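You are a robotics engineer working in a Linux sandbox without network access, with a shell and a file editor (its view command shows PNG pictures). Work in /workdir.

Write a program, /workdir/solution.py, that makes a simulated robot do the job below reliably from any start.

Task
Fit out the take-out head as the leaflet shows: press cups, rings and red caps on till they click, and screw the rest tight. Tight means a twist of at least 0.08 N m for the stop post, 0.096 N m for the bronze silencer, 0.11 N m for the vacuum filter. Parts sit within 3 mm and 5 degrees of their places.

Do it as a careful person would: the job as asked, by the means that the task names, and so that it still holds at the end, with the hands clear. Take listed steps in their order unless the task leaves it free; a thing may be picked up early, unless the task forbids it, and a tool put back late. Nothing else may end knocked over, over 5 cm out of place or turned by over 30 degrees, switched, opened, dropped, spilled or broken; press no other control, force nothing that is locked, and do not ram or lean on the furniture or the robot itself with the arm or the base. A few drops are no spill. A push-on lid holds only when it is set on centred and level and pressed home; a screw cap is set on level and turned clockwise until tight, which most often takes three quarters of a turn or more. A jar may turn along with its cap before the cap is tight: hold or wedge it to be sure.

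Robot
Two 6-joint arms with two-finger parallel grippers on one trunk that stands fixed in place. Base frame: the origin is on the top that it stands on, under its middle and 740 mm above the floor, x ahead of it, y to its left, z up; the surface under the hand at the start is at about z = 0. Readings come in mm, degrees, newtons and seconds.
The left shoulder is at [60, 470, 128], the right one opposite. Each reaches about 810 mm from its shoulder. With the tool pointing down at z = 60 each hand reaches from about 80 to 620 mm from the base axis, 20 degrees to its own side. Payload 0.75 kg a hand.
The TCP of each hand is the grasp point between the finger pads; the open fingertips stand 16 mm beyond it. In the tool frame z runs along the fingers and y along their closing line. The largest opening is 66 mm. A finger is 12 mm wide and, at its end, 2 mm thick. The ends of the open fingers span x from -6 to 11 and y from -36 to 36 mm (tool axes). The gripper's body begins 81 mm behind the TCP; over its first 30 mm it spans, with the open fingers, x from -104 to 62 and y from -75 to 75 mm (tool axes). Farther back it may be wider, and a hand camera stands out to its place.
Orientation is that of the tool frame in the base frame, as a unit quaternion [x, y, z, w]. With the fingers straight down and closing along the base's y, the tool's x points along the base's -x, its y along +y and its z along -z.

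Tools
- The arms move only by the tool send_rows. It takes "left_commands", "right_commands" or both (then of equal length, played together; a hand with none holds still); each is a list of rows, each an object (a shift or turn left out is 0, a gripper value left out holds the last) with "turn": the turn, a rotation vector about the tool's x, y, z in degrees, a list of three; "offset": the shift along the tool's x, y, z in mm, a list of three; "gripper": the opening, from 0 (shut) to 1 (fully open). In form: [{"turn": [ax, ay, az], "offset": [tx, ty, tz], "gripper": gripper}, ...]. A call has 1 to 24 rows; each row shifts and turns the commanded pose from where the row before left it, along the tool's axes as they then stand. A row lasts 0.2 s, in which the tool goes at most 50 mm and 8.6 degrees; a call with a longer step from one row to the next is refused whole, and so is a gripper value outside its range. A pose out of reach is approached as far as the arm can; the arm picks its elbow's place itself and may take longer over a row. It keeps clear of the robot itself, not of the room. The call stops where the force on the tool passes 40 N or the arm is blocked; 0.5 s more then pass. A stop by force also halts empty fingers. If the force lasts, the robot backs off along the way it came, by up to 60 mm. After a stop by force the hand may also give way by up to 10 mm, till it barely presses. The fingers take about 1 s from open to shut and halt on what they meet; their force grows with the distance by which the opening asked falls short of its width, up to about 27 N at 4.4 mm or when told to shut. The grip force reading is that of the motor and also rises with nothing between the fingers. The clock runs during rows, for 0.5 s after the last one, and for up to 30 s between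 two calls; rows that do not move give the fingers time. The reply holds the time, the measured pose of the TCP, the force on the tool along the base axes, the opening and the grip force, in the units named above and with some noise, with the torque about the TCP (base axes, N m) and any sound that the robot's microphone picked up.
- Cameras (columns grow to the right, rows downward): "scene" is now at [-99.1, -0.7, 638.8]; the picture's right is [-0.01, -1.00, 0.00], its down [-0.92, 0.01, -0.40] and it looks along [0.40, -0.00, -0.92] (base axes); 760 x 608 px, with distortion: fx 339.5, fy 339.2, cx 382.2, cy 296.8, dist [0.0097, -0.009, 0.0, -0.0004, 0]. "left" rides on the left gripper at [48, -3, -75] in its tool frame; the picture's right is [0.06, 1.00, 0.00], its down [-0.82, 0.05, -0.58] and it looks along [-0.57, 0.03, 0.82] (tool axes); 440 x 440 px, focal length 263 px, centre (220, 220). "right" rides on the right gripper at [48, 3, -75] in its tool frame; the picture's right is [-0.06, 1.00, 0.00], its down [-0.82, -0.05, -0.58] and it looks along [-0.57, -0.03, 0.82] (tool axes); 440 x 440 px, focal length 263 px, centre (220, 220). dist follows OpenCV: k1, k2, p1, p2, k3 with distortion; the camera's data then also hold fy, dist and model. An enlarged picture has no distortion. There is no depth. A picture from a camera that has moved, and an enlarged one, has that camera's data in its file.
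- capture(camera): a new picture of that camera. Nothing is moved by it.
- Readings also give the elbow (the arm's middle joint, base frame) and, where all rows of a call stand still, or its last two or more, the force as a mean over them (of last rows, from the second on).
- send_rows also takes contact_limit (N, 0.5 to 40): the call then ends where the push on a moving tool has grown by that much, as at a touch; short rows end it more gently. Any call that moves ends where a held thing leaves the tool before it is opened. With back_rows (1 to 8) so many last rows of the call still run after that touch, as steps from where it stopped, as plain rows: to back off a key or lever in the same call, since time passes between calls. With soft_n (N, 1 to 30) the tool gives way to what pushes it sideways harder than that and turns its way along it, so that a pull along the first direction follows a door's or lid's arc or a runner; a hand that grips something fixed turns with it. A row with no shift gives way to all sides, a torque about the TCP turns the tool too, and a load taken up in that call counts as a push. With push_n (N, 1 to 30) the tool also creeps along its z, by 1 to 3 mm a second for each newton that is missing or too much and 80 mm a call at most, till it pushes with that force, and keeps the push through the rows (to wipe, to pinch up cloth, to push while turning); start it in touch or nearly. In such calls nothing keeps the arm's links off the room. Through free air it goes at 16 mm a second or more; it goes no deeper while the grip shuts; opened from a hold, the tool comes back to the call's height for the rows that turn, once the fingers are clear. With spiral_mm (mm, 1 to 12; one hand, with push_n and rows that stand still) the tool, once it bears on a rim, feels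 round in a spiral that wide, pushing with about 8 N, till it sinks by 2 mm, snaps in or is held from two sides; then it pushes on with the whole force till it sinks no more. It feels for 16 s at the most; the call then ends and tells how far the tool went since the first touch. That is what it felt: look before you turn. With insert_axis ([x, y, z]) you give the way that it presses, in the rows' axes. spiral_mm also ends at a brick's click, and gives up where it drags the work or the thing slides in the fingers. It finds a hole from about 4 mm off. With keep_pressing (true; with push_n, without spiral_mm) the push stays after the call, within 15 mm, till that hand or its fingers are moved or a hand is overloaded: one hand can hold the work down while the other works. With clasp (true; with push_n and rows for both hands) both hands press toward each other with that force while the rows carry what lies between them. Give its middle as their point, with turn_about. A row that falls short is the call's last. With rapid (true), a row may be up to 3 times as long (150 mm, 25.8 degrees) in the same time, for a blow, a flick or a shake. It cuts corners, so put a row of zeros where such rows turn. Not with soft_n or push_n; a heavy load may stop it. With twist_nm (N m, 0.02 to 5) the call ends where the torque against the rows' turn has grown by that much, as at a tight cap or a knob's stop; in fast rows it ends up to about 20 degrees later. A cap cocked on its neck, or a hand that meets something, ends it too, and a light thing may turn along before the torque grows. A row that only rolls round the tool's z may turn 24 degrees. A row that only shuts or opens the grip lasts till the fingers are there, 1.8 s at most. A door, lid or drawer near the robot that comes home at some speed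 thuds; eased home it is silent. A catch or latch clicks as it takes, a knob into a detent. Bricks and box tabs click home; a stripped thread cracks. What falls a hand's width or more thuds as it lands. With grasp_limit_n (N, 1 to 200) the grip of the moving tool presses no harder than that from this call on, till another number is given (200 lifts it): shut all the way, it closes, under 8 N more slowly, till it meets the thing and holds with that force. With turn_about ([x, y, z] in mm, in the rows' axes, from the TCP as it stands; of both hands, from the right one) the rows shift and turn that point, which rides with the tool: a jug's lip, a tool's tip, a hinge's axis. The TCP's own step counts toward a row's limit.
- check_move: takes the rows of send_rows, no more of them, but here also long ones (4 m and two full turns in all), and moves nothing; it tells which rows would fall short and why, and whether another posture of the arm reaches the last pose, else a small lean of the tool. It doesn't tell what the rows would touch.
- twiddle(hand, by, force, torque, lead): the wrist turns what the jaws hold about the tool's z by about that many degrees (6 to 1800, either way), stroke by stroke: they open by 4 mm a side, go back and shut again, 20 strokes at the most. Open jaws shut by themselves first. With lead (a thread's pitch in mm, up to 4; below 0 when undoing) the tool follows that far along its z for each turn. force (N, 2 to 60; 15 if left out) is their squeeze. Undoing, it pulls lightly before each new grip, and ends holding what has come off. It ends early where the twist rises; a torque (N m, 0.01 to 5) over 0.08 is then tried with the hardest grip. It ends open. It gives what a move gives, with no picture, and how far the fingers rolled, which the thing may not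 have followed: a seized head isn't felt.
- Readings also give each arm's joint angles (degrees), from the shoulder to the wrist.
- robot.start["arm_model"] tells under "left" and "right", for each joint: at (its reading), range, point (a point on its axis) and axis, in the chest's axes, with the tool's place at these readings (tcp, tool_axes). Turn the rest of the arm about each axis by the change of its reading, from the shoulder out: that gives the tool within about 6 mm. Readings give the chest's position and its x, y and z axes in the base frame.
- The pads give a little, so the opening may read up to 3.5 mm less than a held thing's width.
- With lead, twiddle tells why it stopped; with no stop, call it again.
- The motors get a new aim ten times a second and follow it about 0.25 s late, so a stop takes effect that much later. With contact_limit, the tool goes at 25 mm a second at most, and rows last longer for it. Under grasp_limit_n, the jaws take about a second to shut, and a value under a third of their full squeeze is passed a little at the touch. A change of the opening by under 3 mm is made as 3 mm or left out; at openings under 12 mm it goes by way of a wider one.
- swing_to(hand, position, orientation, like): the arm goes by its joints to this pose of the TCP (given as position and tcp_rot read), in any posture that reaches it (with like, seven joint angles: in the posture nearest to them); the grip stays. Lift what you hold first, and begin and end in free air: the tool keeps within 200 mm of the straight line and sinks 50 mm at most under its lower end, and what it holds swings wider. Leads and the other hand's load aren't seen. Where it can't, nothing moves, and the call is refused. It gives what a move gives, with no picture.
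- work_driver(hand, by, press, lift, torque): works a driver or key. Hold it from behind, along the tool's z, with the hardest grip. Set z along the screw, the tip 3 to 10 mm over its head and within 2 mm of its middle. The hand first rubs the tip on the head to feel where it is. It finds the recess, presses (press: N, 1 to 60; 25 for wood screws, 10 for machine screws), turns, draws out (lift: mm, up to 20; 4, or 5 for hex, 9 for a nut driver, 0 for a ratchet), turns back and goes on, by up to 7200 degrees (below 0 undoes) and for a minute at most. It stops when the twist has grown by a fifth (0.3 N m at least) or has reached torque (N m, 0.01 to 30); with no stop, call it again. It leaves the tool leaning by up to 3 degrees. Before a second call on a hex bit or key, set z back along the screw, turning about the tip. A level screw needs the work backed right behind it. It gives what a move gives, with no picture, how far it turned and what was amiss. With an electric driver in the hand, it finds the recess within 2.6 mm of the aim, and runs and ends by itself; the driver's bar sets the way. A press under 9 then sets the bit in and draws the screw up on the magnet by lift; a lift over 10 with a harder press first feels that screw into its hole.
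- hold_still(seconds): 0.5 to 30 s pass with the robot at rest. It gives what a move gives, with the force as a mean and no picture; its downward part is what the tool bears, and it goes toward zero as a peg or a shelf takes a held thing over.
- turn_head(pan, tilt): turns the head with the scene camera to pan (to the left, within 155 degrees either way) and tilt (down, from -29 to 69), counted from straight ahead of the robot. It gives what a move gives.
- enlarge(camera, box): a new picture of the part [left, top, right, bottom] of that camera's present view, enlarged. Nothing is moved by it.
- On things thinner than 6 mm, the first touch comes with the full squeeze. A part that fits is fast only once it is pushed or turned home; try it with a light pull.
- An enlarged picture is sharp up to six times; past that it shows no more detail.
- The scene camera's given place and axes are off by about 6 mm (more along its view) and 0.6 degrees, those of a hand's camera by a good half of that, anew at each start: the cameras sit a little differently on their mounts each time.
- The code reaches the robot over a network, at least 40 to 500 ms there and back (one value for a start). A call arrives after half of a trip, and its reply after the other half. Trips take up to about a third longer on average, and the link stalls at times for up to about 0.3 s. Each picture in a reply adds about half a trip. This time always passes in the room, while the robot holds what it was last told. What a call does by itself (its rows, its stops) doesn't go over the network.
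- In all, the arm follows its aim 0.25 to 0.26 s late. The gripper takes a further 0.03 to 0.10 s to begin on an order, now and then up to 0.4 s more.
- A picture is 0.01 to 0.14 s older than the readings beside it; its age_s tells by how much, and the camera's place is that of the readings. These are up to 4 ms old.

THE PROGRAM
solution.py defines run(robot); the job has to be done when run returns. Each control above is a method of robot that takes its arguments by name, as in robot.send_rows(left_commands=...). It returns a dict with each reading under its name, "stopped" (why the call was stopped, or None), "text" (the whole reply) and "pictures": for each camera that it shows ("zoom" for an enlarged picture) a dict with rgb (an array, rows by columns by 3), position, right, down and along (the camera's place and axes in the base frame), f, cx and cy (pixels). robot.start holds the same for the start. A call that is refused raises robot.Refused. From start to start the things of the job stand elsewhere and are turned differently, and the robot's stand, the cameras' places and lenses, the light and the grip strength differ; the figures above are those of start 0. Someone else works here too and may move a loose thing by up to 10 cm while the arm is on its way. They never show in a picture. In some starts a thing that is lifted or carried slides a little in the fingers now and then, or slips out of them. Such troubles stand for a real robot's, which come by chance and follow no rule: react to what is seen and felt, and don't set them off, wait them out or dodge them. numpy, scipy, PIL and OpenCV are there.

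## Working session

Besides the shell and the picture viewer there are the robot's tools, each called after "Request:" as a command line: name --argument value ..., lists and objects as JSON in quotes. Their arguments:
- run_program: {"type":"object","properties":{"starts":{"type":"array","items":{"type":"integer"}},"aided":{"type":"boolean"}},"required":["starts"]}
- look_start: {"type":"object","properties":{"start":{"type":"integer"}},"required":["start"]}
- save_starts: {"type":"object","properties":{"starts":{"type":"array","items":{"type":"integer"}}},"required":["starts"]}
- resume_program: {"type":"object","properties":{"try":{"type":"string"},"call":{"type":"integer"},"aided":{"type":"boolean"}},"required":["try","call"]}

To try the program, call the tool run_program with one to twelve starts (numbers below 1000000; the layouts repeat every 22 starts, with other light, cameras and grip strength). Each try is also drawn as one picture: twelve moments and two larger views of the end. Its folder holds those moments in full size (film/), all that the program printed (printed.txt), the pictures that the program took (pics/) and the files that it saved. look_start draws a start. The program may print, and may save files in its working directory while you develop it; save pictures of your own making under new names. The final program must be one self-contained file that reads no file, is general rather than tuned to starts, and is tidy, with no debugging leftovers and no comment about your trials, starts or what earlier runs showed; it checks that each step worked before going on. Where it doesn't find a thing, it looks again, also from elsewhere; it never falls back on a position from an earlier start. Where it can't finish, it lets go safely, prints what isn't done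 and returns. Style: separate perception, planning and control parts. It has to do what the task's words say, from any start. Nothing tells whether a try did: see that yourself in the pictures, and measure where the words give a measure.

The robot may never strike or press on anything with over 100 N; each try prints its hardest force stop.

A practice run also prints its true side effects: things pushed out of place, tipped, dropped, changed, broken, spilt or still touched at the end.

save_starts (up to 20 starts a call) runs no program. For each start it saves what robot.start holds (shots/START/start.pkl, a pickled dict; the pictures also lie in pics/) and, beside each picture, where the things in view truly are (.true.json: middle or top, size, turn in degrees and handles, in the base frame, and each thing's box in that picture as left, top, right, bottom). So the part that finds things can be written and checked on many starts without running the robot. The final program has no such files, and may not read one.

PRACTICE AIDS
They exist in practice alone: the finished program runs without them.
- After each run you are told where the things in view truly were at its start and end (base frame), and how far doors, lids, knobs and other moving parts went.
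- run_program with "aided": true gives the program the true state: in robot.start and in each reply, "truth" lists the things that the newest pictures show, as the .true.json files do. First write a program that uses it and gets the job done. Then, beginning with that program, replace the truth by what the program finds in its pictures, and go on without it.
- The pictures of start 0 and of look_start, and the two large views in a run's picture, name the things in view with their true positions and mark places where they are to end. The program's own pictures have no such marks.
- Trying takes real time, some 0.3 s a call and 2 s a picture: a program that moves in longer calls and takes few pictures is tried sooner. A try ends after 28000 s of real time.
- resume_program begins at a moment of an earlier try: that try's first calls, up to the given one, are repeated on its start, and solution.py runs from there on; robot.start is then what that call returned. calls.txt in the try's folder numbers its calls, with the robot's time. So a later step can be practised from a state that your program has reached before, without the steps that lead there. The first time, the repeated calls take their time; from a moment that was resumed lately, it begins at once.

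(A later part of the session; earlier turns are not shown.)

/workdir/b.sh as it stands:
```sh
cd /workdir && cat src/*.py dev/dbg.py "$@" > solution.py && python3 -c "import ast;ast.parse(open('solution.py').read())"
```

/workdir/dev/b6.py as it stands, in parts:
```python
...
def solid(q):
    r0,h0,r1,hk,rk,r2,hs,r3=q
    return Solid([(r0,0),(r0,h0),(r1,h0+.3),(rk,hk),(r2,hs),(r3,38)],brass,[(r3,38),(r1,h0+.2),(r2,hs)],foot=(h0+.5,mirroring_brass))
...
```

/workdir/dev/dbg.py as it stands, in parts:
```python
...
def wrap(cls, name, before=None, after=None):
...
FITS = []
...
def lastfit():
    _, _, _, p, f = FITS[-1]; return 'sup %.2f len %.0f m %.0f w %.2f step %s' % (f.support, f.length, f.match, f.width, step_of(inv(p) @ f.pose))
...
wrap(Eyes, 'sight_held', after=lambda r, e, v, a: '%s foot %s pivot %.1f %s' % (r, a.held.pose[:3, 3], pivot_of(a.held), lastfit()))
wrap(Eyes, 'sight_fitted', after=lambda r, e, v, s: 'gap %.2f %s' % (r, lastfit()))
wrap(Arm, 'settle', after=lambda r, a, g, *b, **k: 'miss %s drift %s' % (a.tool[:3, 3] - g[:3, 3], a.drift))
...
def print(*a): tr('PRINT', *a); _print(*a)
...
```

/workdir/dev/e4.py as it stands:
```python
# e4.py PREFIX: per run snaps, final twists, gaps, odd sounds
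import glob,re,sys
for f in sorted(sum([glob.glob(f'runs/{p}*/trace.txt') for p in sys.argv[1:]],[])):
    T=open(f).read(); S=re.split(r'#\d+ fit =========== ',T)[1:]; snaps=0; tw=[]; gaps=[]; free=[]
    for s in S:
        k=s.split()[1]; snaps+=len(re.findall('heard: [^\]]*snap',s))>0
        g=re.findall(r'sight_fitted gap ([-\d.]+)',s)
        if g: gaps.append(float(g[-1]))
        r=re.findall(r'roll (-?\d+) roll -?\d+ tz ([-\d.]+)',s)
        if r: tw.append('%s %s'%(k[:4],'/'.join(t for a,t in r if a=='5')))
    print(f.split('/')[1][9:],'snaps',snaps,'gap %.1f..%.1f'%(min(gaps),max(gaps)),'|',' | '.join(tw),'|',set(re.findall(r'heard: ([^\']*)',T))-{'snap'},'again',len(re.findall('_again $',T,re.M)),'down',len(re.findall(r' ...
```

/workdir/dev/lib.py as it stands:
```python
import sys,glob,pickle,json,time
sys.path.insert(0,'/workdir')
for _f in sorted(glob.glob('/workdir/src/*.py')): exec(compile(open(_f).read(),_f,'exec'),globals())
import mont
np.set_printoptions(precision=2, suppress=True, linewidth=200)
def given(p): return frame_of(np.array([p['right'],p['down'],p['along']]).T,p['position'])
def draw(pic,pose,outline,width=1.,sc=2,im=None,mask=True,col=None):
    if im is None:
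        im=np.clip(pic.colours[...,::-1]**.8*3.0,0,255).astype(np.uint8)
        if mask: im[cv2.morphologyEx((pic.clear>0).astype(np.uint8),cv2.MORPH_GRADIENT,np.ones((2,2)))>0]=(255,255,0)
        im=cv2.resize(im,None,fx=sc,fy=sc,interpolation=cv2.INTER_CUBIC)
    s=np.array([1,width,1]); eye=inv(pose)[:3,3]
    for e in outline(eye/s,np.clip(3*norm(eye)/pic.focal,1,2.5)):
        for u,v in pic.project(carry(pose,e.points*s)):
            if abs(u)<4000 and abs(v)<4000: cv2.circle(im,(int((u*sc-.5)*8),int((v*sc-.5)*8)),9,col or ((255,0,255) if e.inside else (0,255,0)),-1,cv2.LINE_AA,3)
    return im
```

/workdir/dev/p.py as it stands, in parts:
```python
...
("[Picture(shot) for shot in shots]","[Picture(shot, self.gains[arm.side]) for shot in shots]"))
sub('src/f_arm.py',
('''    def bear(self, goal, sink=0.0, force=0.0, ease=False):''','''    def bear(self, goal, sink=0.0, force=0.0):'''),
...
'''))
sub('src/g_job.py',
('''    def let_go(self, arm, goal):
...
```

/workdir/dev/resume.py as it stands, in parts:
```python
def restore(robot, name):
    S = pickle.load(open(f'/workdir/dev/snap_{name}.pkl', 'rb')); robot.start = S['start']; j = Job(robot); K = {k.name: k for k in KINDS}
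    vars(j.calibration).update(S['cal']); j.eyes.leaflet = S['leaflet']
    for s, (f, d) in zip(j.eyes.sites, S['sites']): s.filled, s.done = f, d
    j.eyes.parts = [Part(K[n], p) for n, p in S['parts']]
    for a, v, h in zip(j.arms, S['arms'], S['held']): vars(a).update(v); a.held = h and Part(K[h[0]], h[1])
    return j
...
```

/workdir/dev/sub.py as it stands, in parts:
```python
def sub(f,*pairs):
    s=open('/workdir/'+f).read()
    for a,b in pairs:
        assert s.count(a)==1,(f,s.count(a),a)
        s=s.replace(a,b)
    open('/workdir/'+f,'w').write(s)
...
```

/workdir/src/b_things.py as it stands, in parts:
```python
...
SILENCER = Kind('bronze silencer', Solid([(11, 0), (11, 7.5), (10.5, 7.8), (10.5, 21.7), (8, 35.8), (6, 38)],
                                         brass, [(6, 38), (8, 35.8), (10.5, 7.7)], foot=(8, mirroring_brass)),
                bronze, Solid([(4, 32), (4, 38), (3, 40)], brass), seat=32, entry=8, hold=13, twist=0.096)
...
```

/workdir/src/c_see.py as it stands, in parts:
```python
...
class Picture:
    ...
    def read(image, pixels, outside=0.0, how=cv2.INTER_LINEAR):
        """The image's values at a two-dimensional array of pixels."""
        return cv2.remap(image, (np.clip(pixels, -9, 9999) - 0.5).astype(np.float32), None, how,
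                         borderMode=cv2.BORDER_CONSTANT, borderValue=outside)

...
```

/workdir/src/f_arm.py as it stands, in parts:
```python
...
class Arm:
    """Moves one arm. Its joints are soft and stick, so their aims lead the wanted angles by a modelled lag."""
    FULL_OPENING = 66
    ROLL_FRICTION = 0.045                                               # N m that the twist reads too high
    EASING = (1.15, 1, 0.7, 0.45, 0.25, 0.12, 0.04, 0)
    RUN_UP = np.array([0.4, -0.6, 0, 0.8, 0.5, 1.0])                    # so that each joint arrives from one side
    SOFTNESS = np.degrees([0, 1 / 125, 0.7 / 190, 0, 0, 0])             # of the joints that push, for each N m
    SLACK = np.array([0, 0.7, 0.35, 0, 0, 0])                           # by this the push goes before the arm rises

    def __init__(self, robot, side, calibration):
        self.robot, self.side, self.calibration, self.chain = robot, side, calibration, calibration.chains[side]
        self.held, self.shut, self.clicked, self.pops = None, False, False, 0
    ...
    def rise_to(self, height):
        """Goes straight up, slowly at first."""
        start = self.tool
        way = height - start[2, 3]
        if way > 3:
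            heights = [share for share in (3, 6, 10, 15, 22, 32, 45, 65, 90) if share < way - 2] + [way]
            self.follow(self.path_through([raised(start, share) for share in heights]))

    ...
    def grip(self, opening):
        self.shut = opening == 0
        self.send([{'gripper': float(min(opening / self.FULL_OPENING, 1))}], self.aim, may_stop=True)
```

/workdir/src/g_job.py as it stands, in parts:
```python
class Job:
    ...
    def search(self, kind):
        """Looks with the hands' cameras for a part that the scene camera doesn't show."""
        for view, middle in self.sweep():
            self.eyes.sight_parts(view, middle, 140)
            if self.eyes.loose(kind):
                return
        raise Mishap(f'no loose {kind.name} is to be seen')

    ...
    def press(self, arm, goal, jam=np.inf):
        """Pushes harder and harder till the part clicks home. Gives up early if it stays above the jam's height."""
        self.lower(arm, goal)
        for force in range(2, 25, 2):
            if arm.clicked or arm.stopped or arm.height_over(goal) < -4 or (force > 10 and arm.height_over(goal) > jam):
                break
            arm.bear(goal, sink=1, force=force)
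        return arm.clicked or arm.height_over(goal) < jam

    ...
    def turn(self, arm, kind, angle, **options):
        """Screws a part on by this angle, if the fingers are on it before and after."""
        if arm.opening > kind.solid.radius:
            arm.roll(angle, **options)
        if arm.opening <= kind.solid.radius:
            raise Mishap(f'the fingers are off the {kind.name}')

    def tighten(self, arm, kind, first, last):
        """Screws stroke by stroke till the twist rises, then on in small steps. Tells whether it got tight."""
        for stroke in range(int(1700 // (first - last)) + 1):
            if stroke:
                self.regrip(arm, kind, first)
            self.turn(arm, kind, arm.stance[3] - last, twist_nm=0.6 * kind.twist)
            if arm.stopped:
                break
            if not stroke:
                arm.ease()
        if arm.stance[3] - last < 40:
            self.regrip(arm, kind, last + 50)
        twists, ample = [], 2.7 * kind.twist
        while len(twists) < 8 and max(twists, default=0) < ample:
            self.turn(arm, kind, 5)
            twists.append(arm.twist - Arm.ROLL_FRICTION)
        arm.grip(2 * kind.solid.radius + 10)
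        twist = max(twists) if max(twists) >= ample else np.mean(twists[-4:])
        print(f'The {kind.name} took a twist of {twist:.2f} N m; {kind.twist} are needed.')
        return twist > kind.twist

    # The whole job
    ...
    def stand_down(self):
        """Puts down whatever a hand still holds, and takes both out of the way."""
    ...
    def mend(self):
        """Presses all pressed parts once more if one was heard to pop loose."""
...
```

```bash
cd /workdir; cat dev/replay.py; echo ------; cat dev/resume.py; echo -----; cat dev/snap.py
```

```text
exec(open('/workdir/dev/lib.py').read())
exec(open('/workdir/dev/dbg.py').read()); STATE['replay']=True
class Done(Exception): pass
class Replay:
    class Refused(Exception): pass
    def __init__(s,run,upto=10**9): s.run=run; s.L=pickle.load(open(f'/workdir/runs/{run}/log.pkl','rb')); s.start=s.L[0][2]; s.i=0; s.upto=upto
    def load(s,i):
        if not hasattr(s.__class__,'x') and 'files' not in s.__dict__:
            fs=sorted(glob.glob(f'/workdir/runs/{s.run}/pics/*.png'),key=lambda f:int(f.split('/')[-1].split('_')[0]))[3:]
            s.files=dict(zip([k for k,e in enumerate(s.L) if k and e[2].get('pictures')],fs))
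        r=s.L[i][2]
        return dict(r,pictures={c:dict(p,rgb=cv2.imread(s.files[i])[...,::-1].copy()) for c,p in (r.get('pictures') or {}).items()})
    def __getattr__(s,name):
        def call(**kw):
            s.i+=1
            if s.i>=len(s.L) or s.i>s.upto or s.L[s.i][0]!=name: raise Done((s.i,name))
            return s.load(s.i)
        return call
def replay(run,upto=10**9):
    del LOG[:]; del TRACE[:]; j=Job(Recorder(Replay(run,upto)))
    try: j.do()
    except Done as e: _print('replay ends',e)
    return j
def crop(im,pic,point,half,sc=2):
    u,v=(pic.project(point)*sc).astype(int); im=np.pad(im,((half,half),(half,half),(0,0))); return im[max(v,0):max(v,0)+2*half,max(u,0):max(u,0)+2*half]
------

def restore(robot, name):
    S = pickle.load(open(f'/workdir/dev/snap_{name}.pkl', 'rb')); robot.start = S['start']; j = Job(robot); K = {k.name: k for k in KINDS}
    vars(j.calibration).update(S['cal']); j.eyes.leaflet = S['leaflet']
    for s, (f, d) in zip(j.eyes.sites, S['sites']): s.filled, s.done = f, d
    j.eyes.parts = [Part(K[n], p) for n, p in S['parts']]
    for a, v, h in zip(j.arms, S['arms'], S['held']): vars(a).update(v); a.held = h and Part(K[h[0]], h[1])
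    return j
def true(kind, near):
    t = min([t for t in STATE['truth'] if t['name'] == kind.name], key=lambda t: norm(np.array(t['centre'])[:2] - near[:2])); return (t['centre'], t['tilt'], t['yaw'])
-----
# snap.py run N : state of the run's own program just before call N+1
import sys,glob,pickle,cv2
run_,N=sys.argv[1],int(sys.argv[2])
exec(open(f'/workdir/runs/{run_}/solution.py').read()); STATE['replay']=True
exec(open('/workdir/dev/replay.py').read().split("STATE['replay']=True")[1])
j=replay(run_,N); j.calibration.loosen(0); E=j.eyes
S=dict(start=LOG[0][2],cal={k:getattr(j.calibration,k) for k in('state','spread','prior_state','prior_spread')},leaflet=E.leaflet,
  sites=[(s.filled,s.done) for s in E.sites],parts=[(p.kind.name,p.pose) for p in E.parts],
  arms=[{k:v for k,v in vars(a).items() if isinstance(v,(np.ndarray,float,int,str))} for a in j.arms],held=[a.held and (a.held.kind.name,a.held.pose) for a in j.arms])
pickle.dump(S,open(f'/workdir/dev/snap_{run_}_{N}.pkl','wb'))
_print(open(f'/workdir/runs/{run_}/calls.txt').read().split('\n')[N-1], LOG[-1][0], LOG[-1][2].get('t'))
```

```bash
cd /workdir; (python3 dev/snap.py 032_start223 573 &  python3 dev/snap.py 032_start223 835 & wait); cat > dev/x2.py <<'E'
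def _run(robot):
    t = robot._r.start['t']
    if t > 1400:
        j = restore(robot, '032_start223_835'); j.arms[0].pops = 1; j.mend(); j.stand_down()
    else:
        j = restore(robot, '032_start223_573'); a = j.arms[1]
        print(j.tighten(a, SILENCER, 150, -150)); a.rise_to(135); j.stand_down()
E
./b.sh dev/resume.py dev/x2.py
```

```text
replay ends (574, 'send_rows')
573 986.3 s send_rows send_rows 986.3
The bronze silencer took a twist of -0.06 N m; 0.096 are needed.
Setback: the bronze silencer is not home
The bronze silencer took a twist of 0.14 N m; 0.096 are needed.
The vacuum filter took a twist of 0.49 N m; 0.11 are needed.
The stop post took a twist of 0.26 N m; 0.08 are needed.
The stop post took a twist of 0.32 N m; 0.08 are needed.
835 1483.7 s send_rows enlarge None
```

```bash
cd /workdir; sed -i "s/robot._r.start\['t'\]/robot._r.start.get('t', 9999)/" dev/x2.py; ./b.sh dev/resume.py dev/x2.py
```

```text
(no output)
```

Request:
resume_program --try "032_start223" --call 833

```text
start 223: the program ran to its end; ended at 1733 s after 175 calls; force stops 5, the hardest at 42 N; side effects: none; picture: runs/033_start223/film.png
truly, at the start (base frame, mm): take-out head plate middle [180.0, -80.0, 25.0], turned -66.0 degrees; suction cup middle [233.0, 369.0, 13.0], turned -61.0 degrees; centring ring middle [152.0, -288.0, 18.0], turned -87.0 degrees; suction cup middle [316.0, 278.0, 13.0], turned -110.0 degrees; centring ring middle [67.0, -341.0, 18.0], turned -92.0 degrees; suction cup middle [265.0, 267.0, 13.0], turned -120.0 degrees; centring ring middle [220.0, -276.0, 18.0], turned -64.0 degrees; suction cup middle [246.0, 161.0, 13.0], turned -119.0 degrees; centring ring middle [282.0, -377.0, 18.0], turned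 -123.0 degrees; blanking cap middle [322.0, 190.0, 10.0], turned -72.0 degrees; stop post middle [146.0, 213.0, 21.0], turned -63.0 degrees; blanking cap middle [117.0, 161.0, 10.0], turned -91.0 degrees; stop post middle [1.0, 120.0, 21.0], turned -107.0 degrees; bronze silencer middle [71.0, -268.0, 19.0], turned -98.0 degrees; vacuum filter middle [45.0, 164.0, 20.0], turned -87.0 degrees; insulating tape middle [580.0, -570.0, 10.0], turned -90.0 degrees
truly, at the end (base frame, mm): take-out head plate middle [189.0, -71.0, 25.0], turned -47.0 degrees; suction cup middle [99.0, -16.0, 52.0], turned -96.0 degrees; centring ring middle [192.0, -114.0, 50.0], turned -56.0 degrees; suction cup middle [146.0, -65.0, 52.0], turned -138.0 degrees; centring ring middle [146.0, -65.0, 50.0], turned -75.0 degrees; suction cup middle [192.0, -114.0, 52.0], turned -168.0 degrees; centring ring middle [239.0, -164.0, 50.0], turned -29.0 degrees; suction cup middle [239.0, -164.0, 52.0], turned -156.0 degrees; centring ring middle [99.0, -16.0, 50.0], turned -11.0 degrees; blanking cap middle [200.0, -30.0, 42.0], turned -48.0 degrees; stop post middle [301.0, -136.0, 53.0], turned 46.0 degrees; blanking cap middle [231.0, -62.0, 42.0], turned -56.0 degrees; stop post middle [130.0, 44.0, 53.0], turned 6.0 degrees; bronze silencer middle [265.0, -98.0, 51.0], turned 47.0 degrees; vacuum filter middle [167.0, 5.0, 52.0], turned 78.0 degrees; insulating tape middle [580.0, -570.0, 10.0], turned -90.0 degrees
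cpu 6 s
```

Request:
resume_program --try "032_start223" --call 573

```text
start 223: the program ran to its end; ended at 1007 s after 12 calls; force stops 0; side effects: none; picture: runs/034_start223/film.png
truly, at the start (base frame, mm): take-out head plate middle [180.0, -80.0, 25.0], turned -66.0 degrees; suction cup middle [233.0, 369.0, 13.0], turned -61.0 degrees; centring ring middle [152.0, -288.0, 18.0], turned -87.0 degrees; suction cup middle [316.0, 278.0, 13.0], turned -110.0 degrees; centring ring middle [67.0, -341.0, 18.0], turned -92.0 degrees; suction cup middle [265.0, 267.0, 13.0], turned -120.0 degrees; centring ring middle [220.0, -276.0, 18.0], turned -64.0 degrees; suction cup middle [246.0, 161.0, 13.0], turned -119.0 degrees; centring ring middle [282.0, -377.0, 18.0], turned -123.0 degrees; blanking cap middle [322.0, 190.0, 10.0], turned -72.0 degrees; stop post middle [146.0, 213.0, 21.0], turned -63.0 degrees; blanking cap middle [117.0, 161.0, 10.0], turned -91.0 degrees; stop post middle [1.0, 120.0, 21.0], turned -107.0 degrees; bronze silencer middle [71.0, -268.0, 19.0], turned -98.0 degrees; vacuum filter middle [45.0, 164.0, 20.0], turned -87.0 degrees; insulating tape middle [580.0, -570.0, 10.0], turned -90.0 degrees
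truly, at the end (base frame, mm): take-out head plate middle [182.0, -79.0, 25.0], turned -65.0 degrees; suction cup middle [114.0, 1.0, 52.0], turned -114.0 degrees; centring ring middle [172.0, -122.0, 50.0], turned -74.0 degrees; suction cup middle [143.0, -60.0, 52.0], turned -156.0 degrees; centring ring middle [143.0, -60.0, 50.0], turned -93.0 degrees; suction cup middle [172.0, -122.0, 52.0], turned 174.0 degrees; centring ring middle [200.0, -183.0, 50.0], turned -47.0 degrees; suction cup middle [200.0, -183.0, 52.0], turned -174.0 degrees; centring ring middle [114.0, 1.0, 50.0], turned -29.0 degrees; blanking cap middle [206.0, -44.0, 42.0], turned -66.0 degrees; stop post middle [146.0, 213.0, 21.0], turned -63.0 degrees; blanking cap middle [224.0, -84.0, 42.0], turned -75.0 degrees; stop post middle [1.0, 120.0, 21.0], turned -107.0 degrees; bronze silencer middle [246.0, -129.0, 51.0], turned 29.0 degrees; vacuum filter middle [45.0, 164.0, 20.0], turned -87.0 degrees; insulating tape middle [580.0, -570.0, 10.0], turned -90.0 degrees
The bronze silencer took a twist of 0.22 N m; 0.096 are needed.
True
cpu 0 s
```

```bash
cd /workdir; cut -c1-200 runs/034_start223/trace.txt; grep -v "plan_route\|settle\|sight_plate" runs/033_start223/trace.txt | cut -c1-180 | head -110
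```

```text
      >> #1 ['stopped in row 11 (right hand): the torque grew by the amount asked; the commanded pose is now the measured one']
   #1 roll 300 roll -38 tz -0.17 z 62.0 w 19.5
   #2 roll 5 roll -41 tz 0.19 z 62.0 w 19.5
   #3 roll 5 roll -46 tz 0.29 z 62.0 w 19.5
   #4 roll 5 roll -51 tz 0.26 z 62.1 w 19.5
   #5 roll 5 roll -57 tz 0.20 z 62.2 w 19.2
   #6 roll 5 roll -62 tz 0.26 z 61.9 w 19.2
   #7 roll 5 roll -66 tz 0.30 z 62.0 w 18.7
   #8 roll 5 roll -72 tz 0.26 z 61.9 w 17.9
   #9 roll 5 roll -77 tz 0.25 z 62.0 w 17.3
PRINT The bronze silencer took a twist of 0.22 N m; 0.096 are needed.
PRINT True
   #11 plan_route n 15 clr 56 to [230.   0. 230.   0.   0.   0.]
#1 fit =========== centring ring (-28, -102) t=1476
#1 press_again 
   #3 reachable right roll 0 lean 0 place None clr 12.5 cost -12.0 rank 0
   #11 sight_fitted gap 1.22 sup 1.00 len 137 m 227 w 1.00 step [-0.13 -0.12 -8.78 -0.02 -0.21 -0.  ]
   #23 bear {'sink': 2.5} [ 0.74 -0.72  1.34] F [1.7, 2.5, 6.0] w 33.4
   #24 bear {'sink': 1.8} [ 0.61 -0.61  0.44] F [2.3, 2.1, 8.1] w 33.4
   #25 bear {'sink': 0.9} [ 0.61 -0.61  0.34] F [2.1, 2.1, 8.8] w 33.4
   #26 bear {'sink': 1.0, 'force': 2.0} [ 0.69 -0.28  0.17] F [1.7, 0.2, 13.2] w 33.4
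   #27 bear {'sink': 1.0, 'force': 4.0} [ 0.69 -0.28  0.17] F [2.0, 3.3, 17.3] w 33.4
   #28 bear {'sink': 1.0, 'force': 6.0} [ 0.77 -0.16  0.1 ] F [0.9, 2.5, 19.4] w 33.4
      >> #29 ['heard: snap']
   #29 bear {'sink': 1.0, 'force': 8.0} [ 0.68 -0.77 -0.81] F [-3.0, -4.2, 16.2] w 33.4
   #33 sight_fitted gap -0.42 sup 1.00 len 139 m 224 w 1.00 step [  0.07   0.02 -10.42   0.05  -0.18  -0.  ]
#34 fit =========== centring ring (-28, -34) t=1534
#34 press_again 
   #34 reachable right roll 0 lean 0 place None clr 13.0 cost -12.0 rank 0
   #41 sight_fitted gap 0.21 sup 1.00 len 138 m 225 w 1.00 step [ 0.12  0.07 -9.73 -0.07 -0.09  0.  ]
   #43 bear {'sink': 2.5} [ 1.12 -0.88  0.7 ] F [1.3, 3.5, 4.5] w 33.4
   #44 bear {'sink': 1.2} [ 0.98 -0.99 -0.47] F [0.8, 1.6, 5.1] w 33.4
   #45 bear {'sink': 1.0, 'force': 2.0} [ 1.04 -0.97 -0.91] F [1.6, 6.2, 16.4] w 33.4
   #46 bear {'sink': 1.0, 'force': 4.0} [ 1.05 -1.07 -0.91] F [2.8, 5.7, 19.6] w 33.4
   #47 bear {'sink': 1.0, 'force': 6.0} [ 1.13 -1.05 -0.77] F [0.7, 2.1, 22.0] w 33.4
   #48 bear {'sink': 1.0, 'force': 8.0} [ 1.13 -1.05 -0.87] F [-0.8, -3.1, 21.5] w 33.6
   #49 bear {'sink': 1.0, 'force': 10.0} [ 1.13 -1.05 -0.87] F [0.0, 0.6, 26.0] w 33.6
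   #50 bear {'sink': 1.0, 'force': 12.0} [ 1.13 -1.05 -0.97] F [-1.2, -1.9, 26.3] w 33.6
   #51 bear {'sink': 1.0, 'force': 14.0} [ 1.13 -1.05 -0.97] F [-2.2, -3.9, 29.7] w 33.6
   #52 bear {'sink': 1.0, 'force': 16.0} [ 1.13 -1.05 -0.97] F [-0.2, -3.2, 32.7] w 33.6
   #53 bear {'sink': 1.0, 'force': 18.0} [ 1.11 -1.   -1.03] F [-2.7, -7.3, 32.3] w 33.6
   #54 bear {'sink': 1.0, 'force': 20.0} [ 1.13 -1.02 -1.06] F [-0.3, -1.3, 38.7] w 33.6
      >> #55 ['stopped in row 1 (right hand): the force on the tool passed its limit at 41 N (the readings are from after the stop); the commanded pose is now the me']
   #55 bear {'sink': 1.0, 'force': 22.0} [ 1.13 -0.94 -0.77] F [-0.1, 0.8, 4.6] w 33.6
   #59 sight_fitted gap -0.17 sup 0.99 len 135 m 223 w 1.00 step [ -0.08   0.06 -10.17  -0.    -0.    -0.  ]
#60 fit =========== centring ring (-28, 34) t=1566
#60 press_again 
   #60 reachable right roll 0 lean 0 place None clr 15.2 cost -12.0 rank 0
   #68 sight_fitted gap -0.02 sup 1.00 len 138 m 226 w 1.00 step [ 0.18  0.06 -9.99 -0.08 -0.12  0.  ]
   #74 bear {'sink': 2.5} [-0.2   0.32  1.12] F [-0.7, 3.1, 6.6] w 33.4
   #75 bear {'sink': 1.6} [-0.21 -0.29 -0.18] F [-0.6, 3.4, 4.5] w 33.4
   #76 bear {'sink': 1.0, 'force': 2.0} [-0.21 -0.5  -0.68] F [-1.5, 1.5, 10.2] w 33.6
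   #77 bear {'sink': 1.0, 'force': 4.0} [-0.21 -0.5  -0.68] F [-0.2, -0.3, 16.3] w 33.4
   #78 bear {'sink': 1.0, 'force': 6.0} [-0.21 -0.5  -0.68] F [-2.5, -3.9, 16.0] w 33.4
   #79 bear {'sink': 1.0, 'force': 8.0} [-0.12 -0.3  -0.88] F [-0.7, 2.2, 23.4] w 33.4
   #80 bear {'sink': 1.0, 'force': 10.0} [-0.09 -0.34 -0.92] F [-0.1, 2.2, 26.2] w 33.4
   #81 bear {'sink': 1.0, 'force': 12.0} [-0.11 -0.3  -0.88] F [-2.2, -5.9, 26.8] w 33.4
   #82 bear {'sink': 1.0, 'force': 14.0} [-0.12 -0.3  -0.98] F [-0.6, -1.1, 32.6] w 33.4
   #83 bear {'sink': 1.0, 'force': 16.0} [-0.12 -0.2  -0.98] F [-2.5, -2.7, 35.7] w 33.4
   #84 bear {'sink': 1.0, 'force': 18.0} [-0.12 -0.3  -0.98] F [-2.3, -5.4, 37.7] w 33.4
      >> #85 ['stopped in row 1 (right hand): the force on the tool passed its limit at 41 N (the readings are from after the stop); the commanded pose is now the me']
   #85 bear {'sink': 1.0, 'force': 20.0} [-0.09 -0.34 -0.72] F [-0.8, -1.6, -0.5] w 33.4
   #89 sight_fitted gap -0.42 sup 1.00 len 137 m 218 w 1.00 step [  0.08  -0.   -10.32   0.07  -0.12  -0.  ]
#90 fit =========== centring ring (-28, 102) t=1607
#90 press_again 
   #90 reachable right roll 0 lean 0 place None clr 15.5 cost -12.0 rank 0
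   #98 sight_fitted gap 0.04 sup 0.47 len 65 m 89 w 1.00 step [-0.07  0.14  3.93  0.11  0.64 -0.  ]
   #102 bear {'sink': 2.3} [1.23 0.55 0.22] F [0.7, 3.7, 5.1] w 33.4
   #103 bear {'sink': 1.0, 'force': 2.0} [ 1.43  0.23 -0.78] F [0.2, 0.8, 9.7] w 33.6
   #104 bear {'sink': 1.0, 'force': 4.0} [ 1.43  0.23 -0.88] F [-0.2, 2.5, 15.2] w 33.6
   #105 bear {'sink': 1.0, 'force': 6.0} [ 1.43  0.23 -0.98] F [0.0, 1.4, 19.2] w 33.6
   #106 bear {'sink': 1.0, 'force': 8.0} [ 1.41  0.25 -1.04] F [0.7, 2.1, 23.2] w 33.6
   #107 bear {'sink': 1.0, 'force': 10.0} [ 1.41  0.25 -1.04] F [0.6, -0.8, 24.8] w 33.6
   #108 bear {'sink': 1.0, 'force': 12.0} [ 1.41  0.25 -1.14] F [1.1, 5.5, 32.8] w 33.6
   #109 bear {'sink': 1.0, 'force': 14.0} [ 1.41  0.25 -1.14] F [1.6, 3.4, 33.1] w 33.6
   #110 bear {'sink': 1.0, 'force': 16.0} [ 1.51  0.25 -1.24] F [-2.0, -8.6, 28.4] w 33.6
   #111 bear {'sink': 1.0, 'force': 18.0} [ 1.41  0.25 -1.24] F [-1.3, -10.8, 31.4] w 33.6
   #112 bear {'sink': 1.0, 'force': 20.0} [ 1.3   0.26 -1.33] F [-0.7, -6.4, 36.1] w 33.6
      >> #113 ['stopped in row 1 (right hand): the force on the tool passed its limit at 42 N (the readings are from after the stop); the commanded pose is now the me']
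   #113 bear {'sink': 1.0, 'force': 22.0} [ 1.43  0.34 -0.68] F [-0.3, 1.1, 5.9] w 33.6
   #117 sight_fitted gap -0.13 sup 0.52 len 71 m 91 w 1.00 step [-0.11 -0.11  4.49 -0.63  0.53  0.  ]
#118 fit =========== blanking cap (36, -22) t=1645
#118 press_again 
   #118 reachable right roll 30 lean 0 place None clr 15.1 cost -11.2 rank 0
   #125 sight_fitted gap -0.10 sup 1.00 len 74 m 82 w 1.00 step [ 0.11  0.08 -9.09  0.56 -0.37  0.  ]
   #129 bear {'sink': 2.5} [ 1.91 -1.03  0.57] F [0.2, -2.7, 2.5] w 3.0
   #130 bear {'sink': 1.1} [ 1.61 -1.14 -0.87] F [-1.0, -1.7, 6.5] w 3.0
   #131 bear {'sink': 1.0, 'force': 2.0} [ 1.68 -1.03 -1.03] F [2.5, 5.2, 16.5] w 3.0
   #132 bear {'sink': 1.0, 'force': 4.0} [ 1.77 -1.   -0.98] F [3.3, 6.7, 19.0] w 3.0
   #133 bear {'sink': 1.0, 'force': 6.0} [ 1.76 -1.11 -1.07] F [3.3, 4.1, 20.0] w 3.0
   #134 bear {'sink': 1.0, 'force': 8.0} [ 1.75 -1.08 -1.05] F [3.4, 6.4, 25.4] w 3.0
   #135 bear {'sink': 1.0, 'force': 10.0} [ 1.75 -1.08 -1.05] F [1.0, 0.4, 26.6] w 3.0
   #136 bear {'sink': 1.0, 'force': 12.0} [ 1.75 -1.08 -1.15] F [0.6, 0.2, 29.7] w 3.0
   #137 bear {'sink': 1.0, 'force': 14.0} [ 1.74 -1.04 -1.1 ] F [1.2, -0.2, 33.3] w 3.0
   #138 bear {'sink': 1.0, 'force': 16.0} [ 1.75 -1.06 -1.13] F [0.2, 0.4, 35.3] w 3.0
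   #139 bear {'sink': 1.0, 'force': 18.0} [ 1.73 -1.04 -1.2 ] F [0.1, -0.9, 38.3] w 3.0
      >> #140 ['stopped in row 1 (right hand): the force on the tool passed its limit at 40 N (the readings are from after the stop); the commanded pose is now the me']
   #140 bear {'sink': 1.0, 'force': 20.0} [ 1.64 -1.04 -0.8 ] F [-2.4, -6.3, -0.8] w 3.0
   #144 sight_fitted gap -0.45 sup 1.00 len 76 m 87 w 1.00 step [-0.06 -0.05 -9.36  0.67 -0.59  0.  ]
#145 fit =========== blanking cap (36, 22) t=1683
#145 press_again 
   #145 reachable right roll 45 lean 0 place None clr 14.7 cost -10.9 rank 0
   #153 sight_fitted gap 0.10 sup 1.00 len 77 m 102 w 1.00 step [ 0.17  0.03 -9.06  0.5  -0.53  0.  ]
   #159 bear {'sink': 2.5} [1.05 0.92 0.63] F [0.6, 3.1, 4.9] w 3.0
   #160 bear {'sink': 1.1} [1.06 0.72 0.23] F [0.3, 2.5, 4.3] w 3.0
   #161 bear {'sink': 1.0, 'force': 2.0} [ 0.94  0.61 -0.57] F [3.1, 6.8, 12.0] w 3.0
   #162 bear {'sink': 1.0, 'force': 4.0} [ 1.03  0.62 -0.64] F [1.7, 6.9, 18.5] w 3.0
   #163 bear {'sink': 1.0, 'force': 6.0} [ 1.03  0.72 -0.64] F [1.0, 2.9, 20.1] w 3.0
   #164 bear {'sink': 1.0, 'force': 8.0} [ 1.12  0.63 -0.71] F [1.0, 3.9, 22.7] w 3.0
   #165 bear {'sink': 1.0, 'force': 10.0} [ 1.01  0.65 -0.68] F [-0.6, -0.4, 23.8] w 3.0
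   #166 bear {'sink': 1.0, 'force': 12.0} [ 1.01  0.65 -0.68] F [-2.7, -5.6, 24.9] w 3.0
   #167 bear {'sink': 1.0, 'force': 14.0} [ 1.11  0.65 -0.79] F [-1.5, -2.9, 28.2] w 3.0
   #168 bear {'sink': 1.0, 'force': 16.0} [ 1.02  0.54 -0.81] F [-2.5, -6.3, 30.8] w 3.0
      >> #169 ['stopped in row 1 (right hand): the force on the tool passed its limit at 40 N (the readings are from after the stop); the commanded pose is now the me']
   #169 bear {'sink': 1.0, 'force': 18.0} [ 1.02  0.73 -0.51] F [1.4, 1.3, 4.1] w 3.0
   #173 sight_fitted gap -0.86 sup 1.00 len 75 m 104 w 1.00 step [-0.01 -0.06 -9.96  0.53 -0.28  0.  ]
```

```bash
cd /workdir; cat > dev/e12.py <<'E'
import glob,re,sys,numpy as np,collections
np.set_printoptions(precision=0,suppress=True,linewidth=250)
D=collections.defaultdict(list)
for f in sorted(sum([glob.glob(f'runs/{p}*/trace.txt') for p in sys.argv[1:]],[])):
    for s in re.split(r'#\d+ fit =========== ',open(f).read())[1:]:
        L=s.split('\n'); k=s.split()[1]
        for i,l in enumerate(L):
            if 'snap' in l and 'bear' in L[i+1] and 'bear' in L[i-1]:
                m=re.search(r"'force': ([\d.]+)",L[i+1]); F=float(re.search(r'F \[.*, .*, (.*)\] w',L[i-1]).group(1))
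                D[k].append((float(m.group(1)) if m else 0,F))
for k,v in D.items():
    v=np.array(v); print(k,len(v),dict(sorted(collections.Counter(v[:,0].astype(int).tolist()).items())),np.percentile(v[:,1],[50,90,99,100]))
E
python3 dev/e12.py 023 028 032
```

```text
cup 144 {0: 2, 2: 9, 4: 38, 6: 50, 8: 39, 10: 5, 12: 1} [15. 18. 20. 21.]
ring 144 {0: 1, 2: 1, 4: 13, 6: 31, 8: 62, 10: 33, 12: 3} [18. 21. 22. 22.]
cap 72 {0: 5, 2: 39, 4: 22, 6: 6} [ 9. 11. 13. 13.]
```

```bash
cd /workdir; python3 - <<'E'
import sys; sys.path.insert(0,'dev')
from sub import *
sub('src/g_job.py',
("for force in range(2, 25, 2):","for force in range(2, 17 + 4 * self.setbacks, 2):"),
("""        twists, ample = [], 2.7 * kind.twist
        while len(twists) < 8 and max(twists, default=0) < ample:
            self.turn(arm, kind, 5)
            twists.append(arm.twist - Arm.ROLL_FRICTION)
        arm.grip(2 * kind.solid.radius + 10)
        twist = max(twists) if max(twists) >= ample else np.mean(twists[-4:])
        print(f'The {kind.name} took a twist of {twist:.2f} N m; {kind.twist} are needed.')
        return twist > kind.twist
""","""        twists = []
        for _ in range(8):
            self.turn(arm, kind, 5)
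            twists = twists[-3:] + [arm.twist - Arm.IDLE_TWIST]
            if np.mean(twists) > kind.twist + 0.16 / len(twists):
                break
        arm.grip(2 * kind.solid.radius + 10)
        print(f'The {kind.name} took a twist of {np.mean(twists):.2f} N m; {kind.twist} are needed.')
        return np.mean(twists) > kind.twist
"""),
('''        """Screws stroke by stroke till the twist rises, then on in small steps. Tells whether it got tight."""
''','''        """Screws stroke by stroke till the twist rises, then on in small steps. Tells whether it got tight.

        The readings of the twist are noisy: the fewer there are, the more they have to exceed what is needed.
        """
'''))
sub('src/f_arm.py',("    ROLL_FRICTION = 0.045                                               # N m that the twist reads too high","    IDLE_TWIST = 0.045                                                  # N m read while a part still runs freely"))
sub('dev/dbg.py',("""wrap(Eyes, 'sight_fitted', after=lambda r, e, v, s: 'gap %.2f %s' % (r, lastfit()))""",
"""wrap(Eyes, 'sight_fitted', after=lambda r, e, v, s: 'gap %.2f best %.2f' % (r, max([f[-1] for f in FITS[-3:]], key=lambda f: f.match).support))"""))
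E
sed -i "s/re.findall('heard: \[^\\\\\]\]\*snap'/re.findall(r'heard: [^\\\\]]*snap'/" dev/e4.py; python3 dev/e4.py 032_start221; awk 'length>120{print FILENAME":"FNR":"$0}' src/*.py; ./b.sh
```

```text
221 snaps 10 gap -0.9..0.5 | sile 0.23/0.17/0.26/0.28/0.35 | filt 0.11/0.20/0.22/0.51 | post 0.25/0.36 | post 0.14/0.33 | set() again 0 down 4
```

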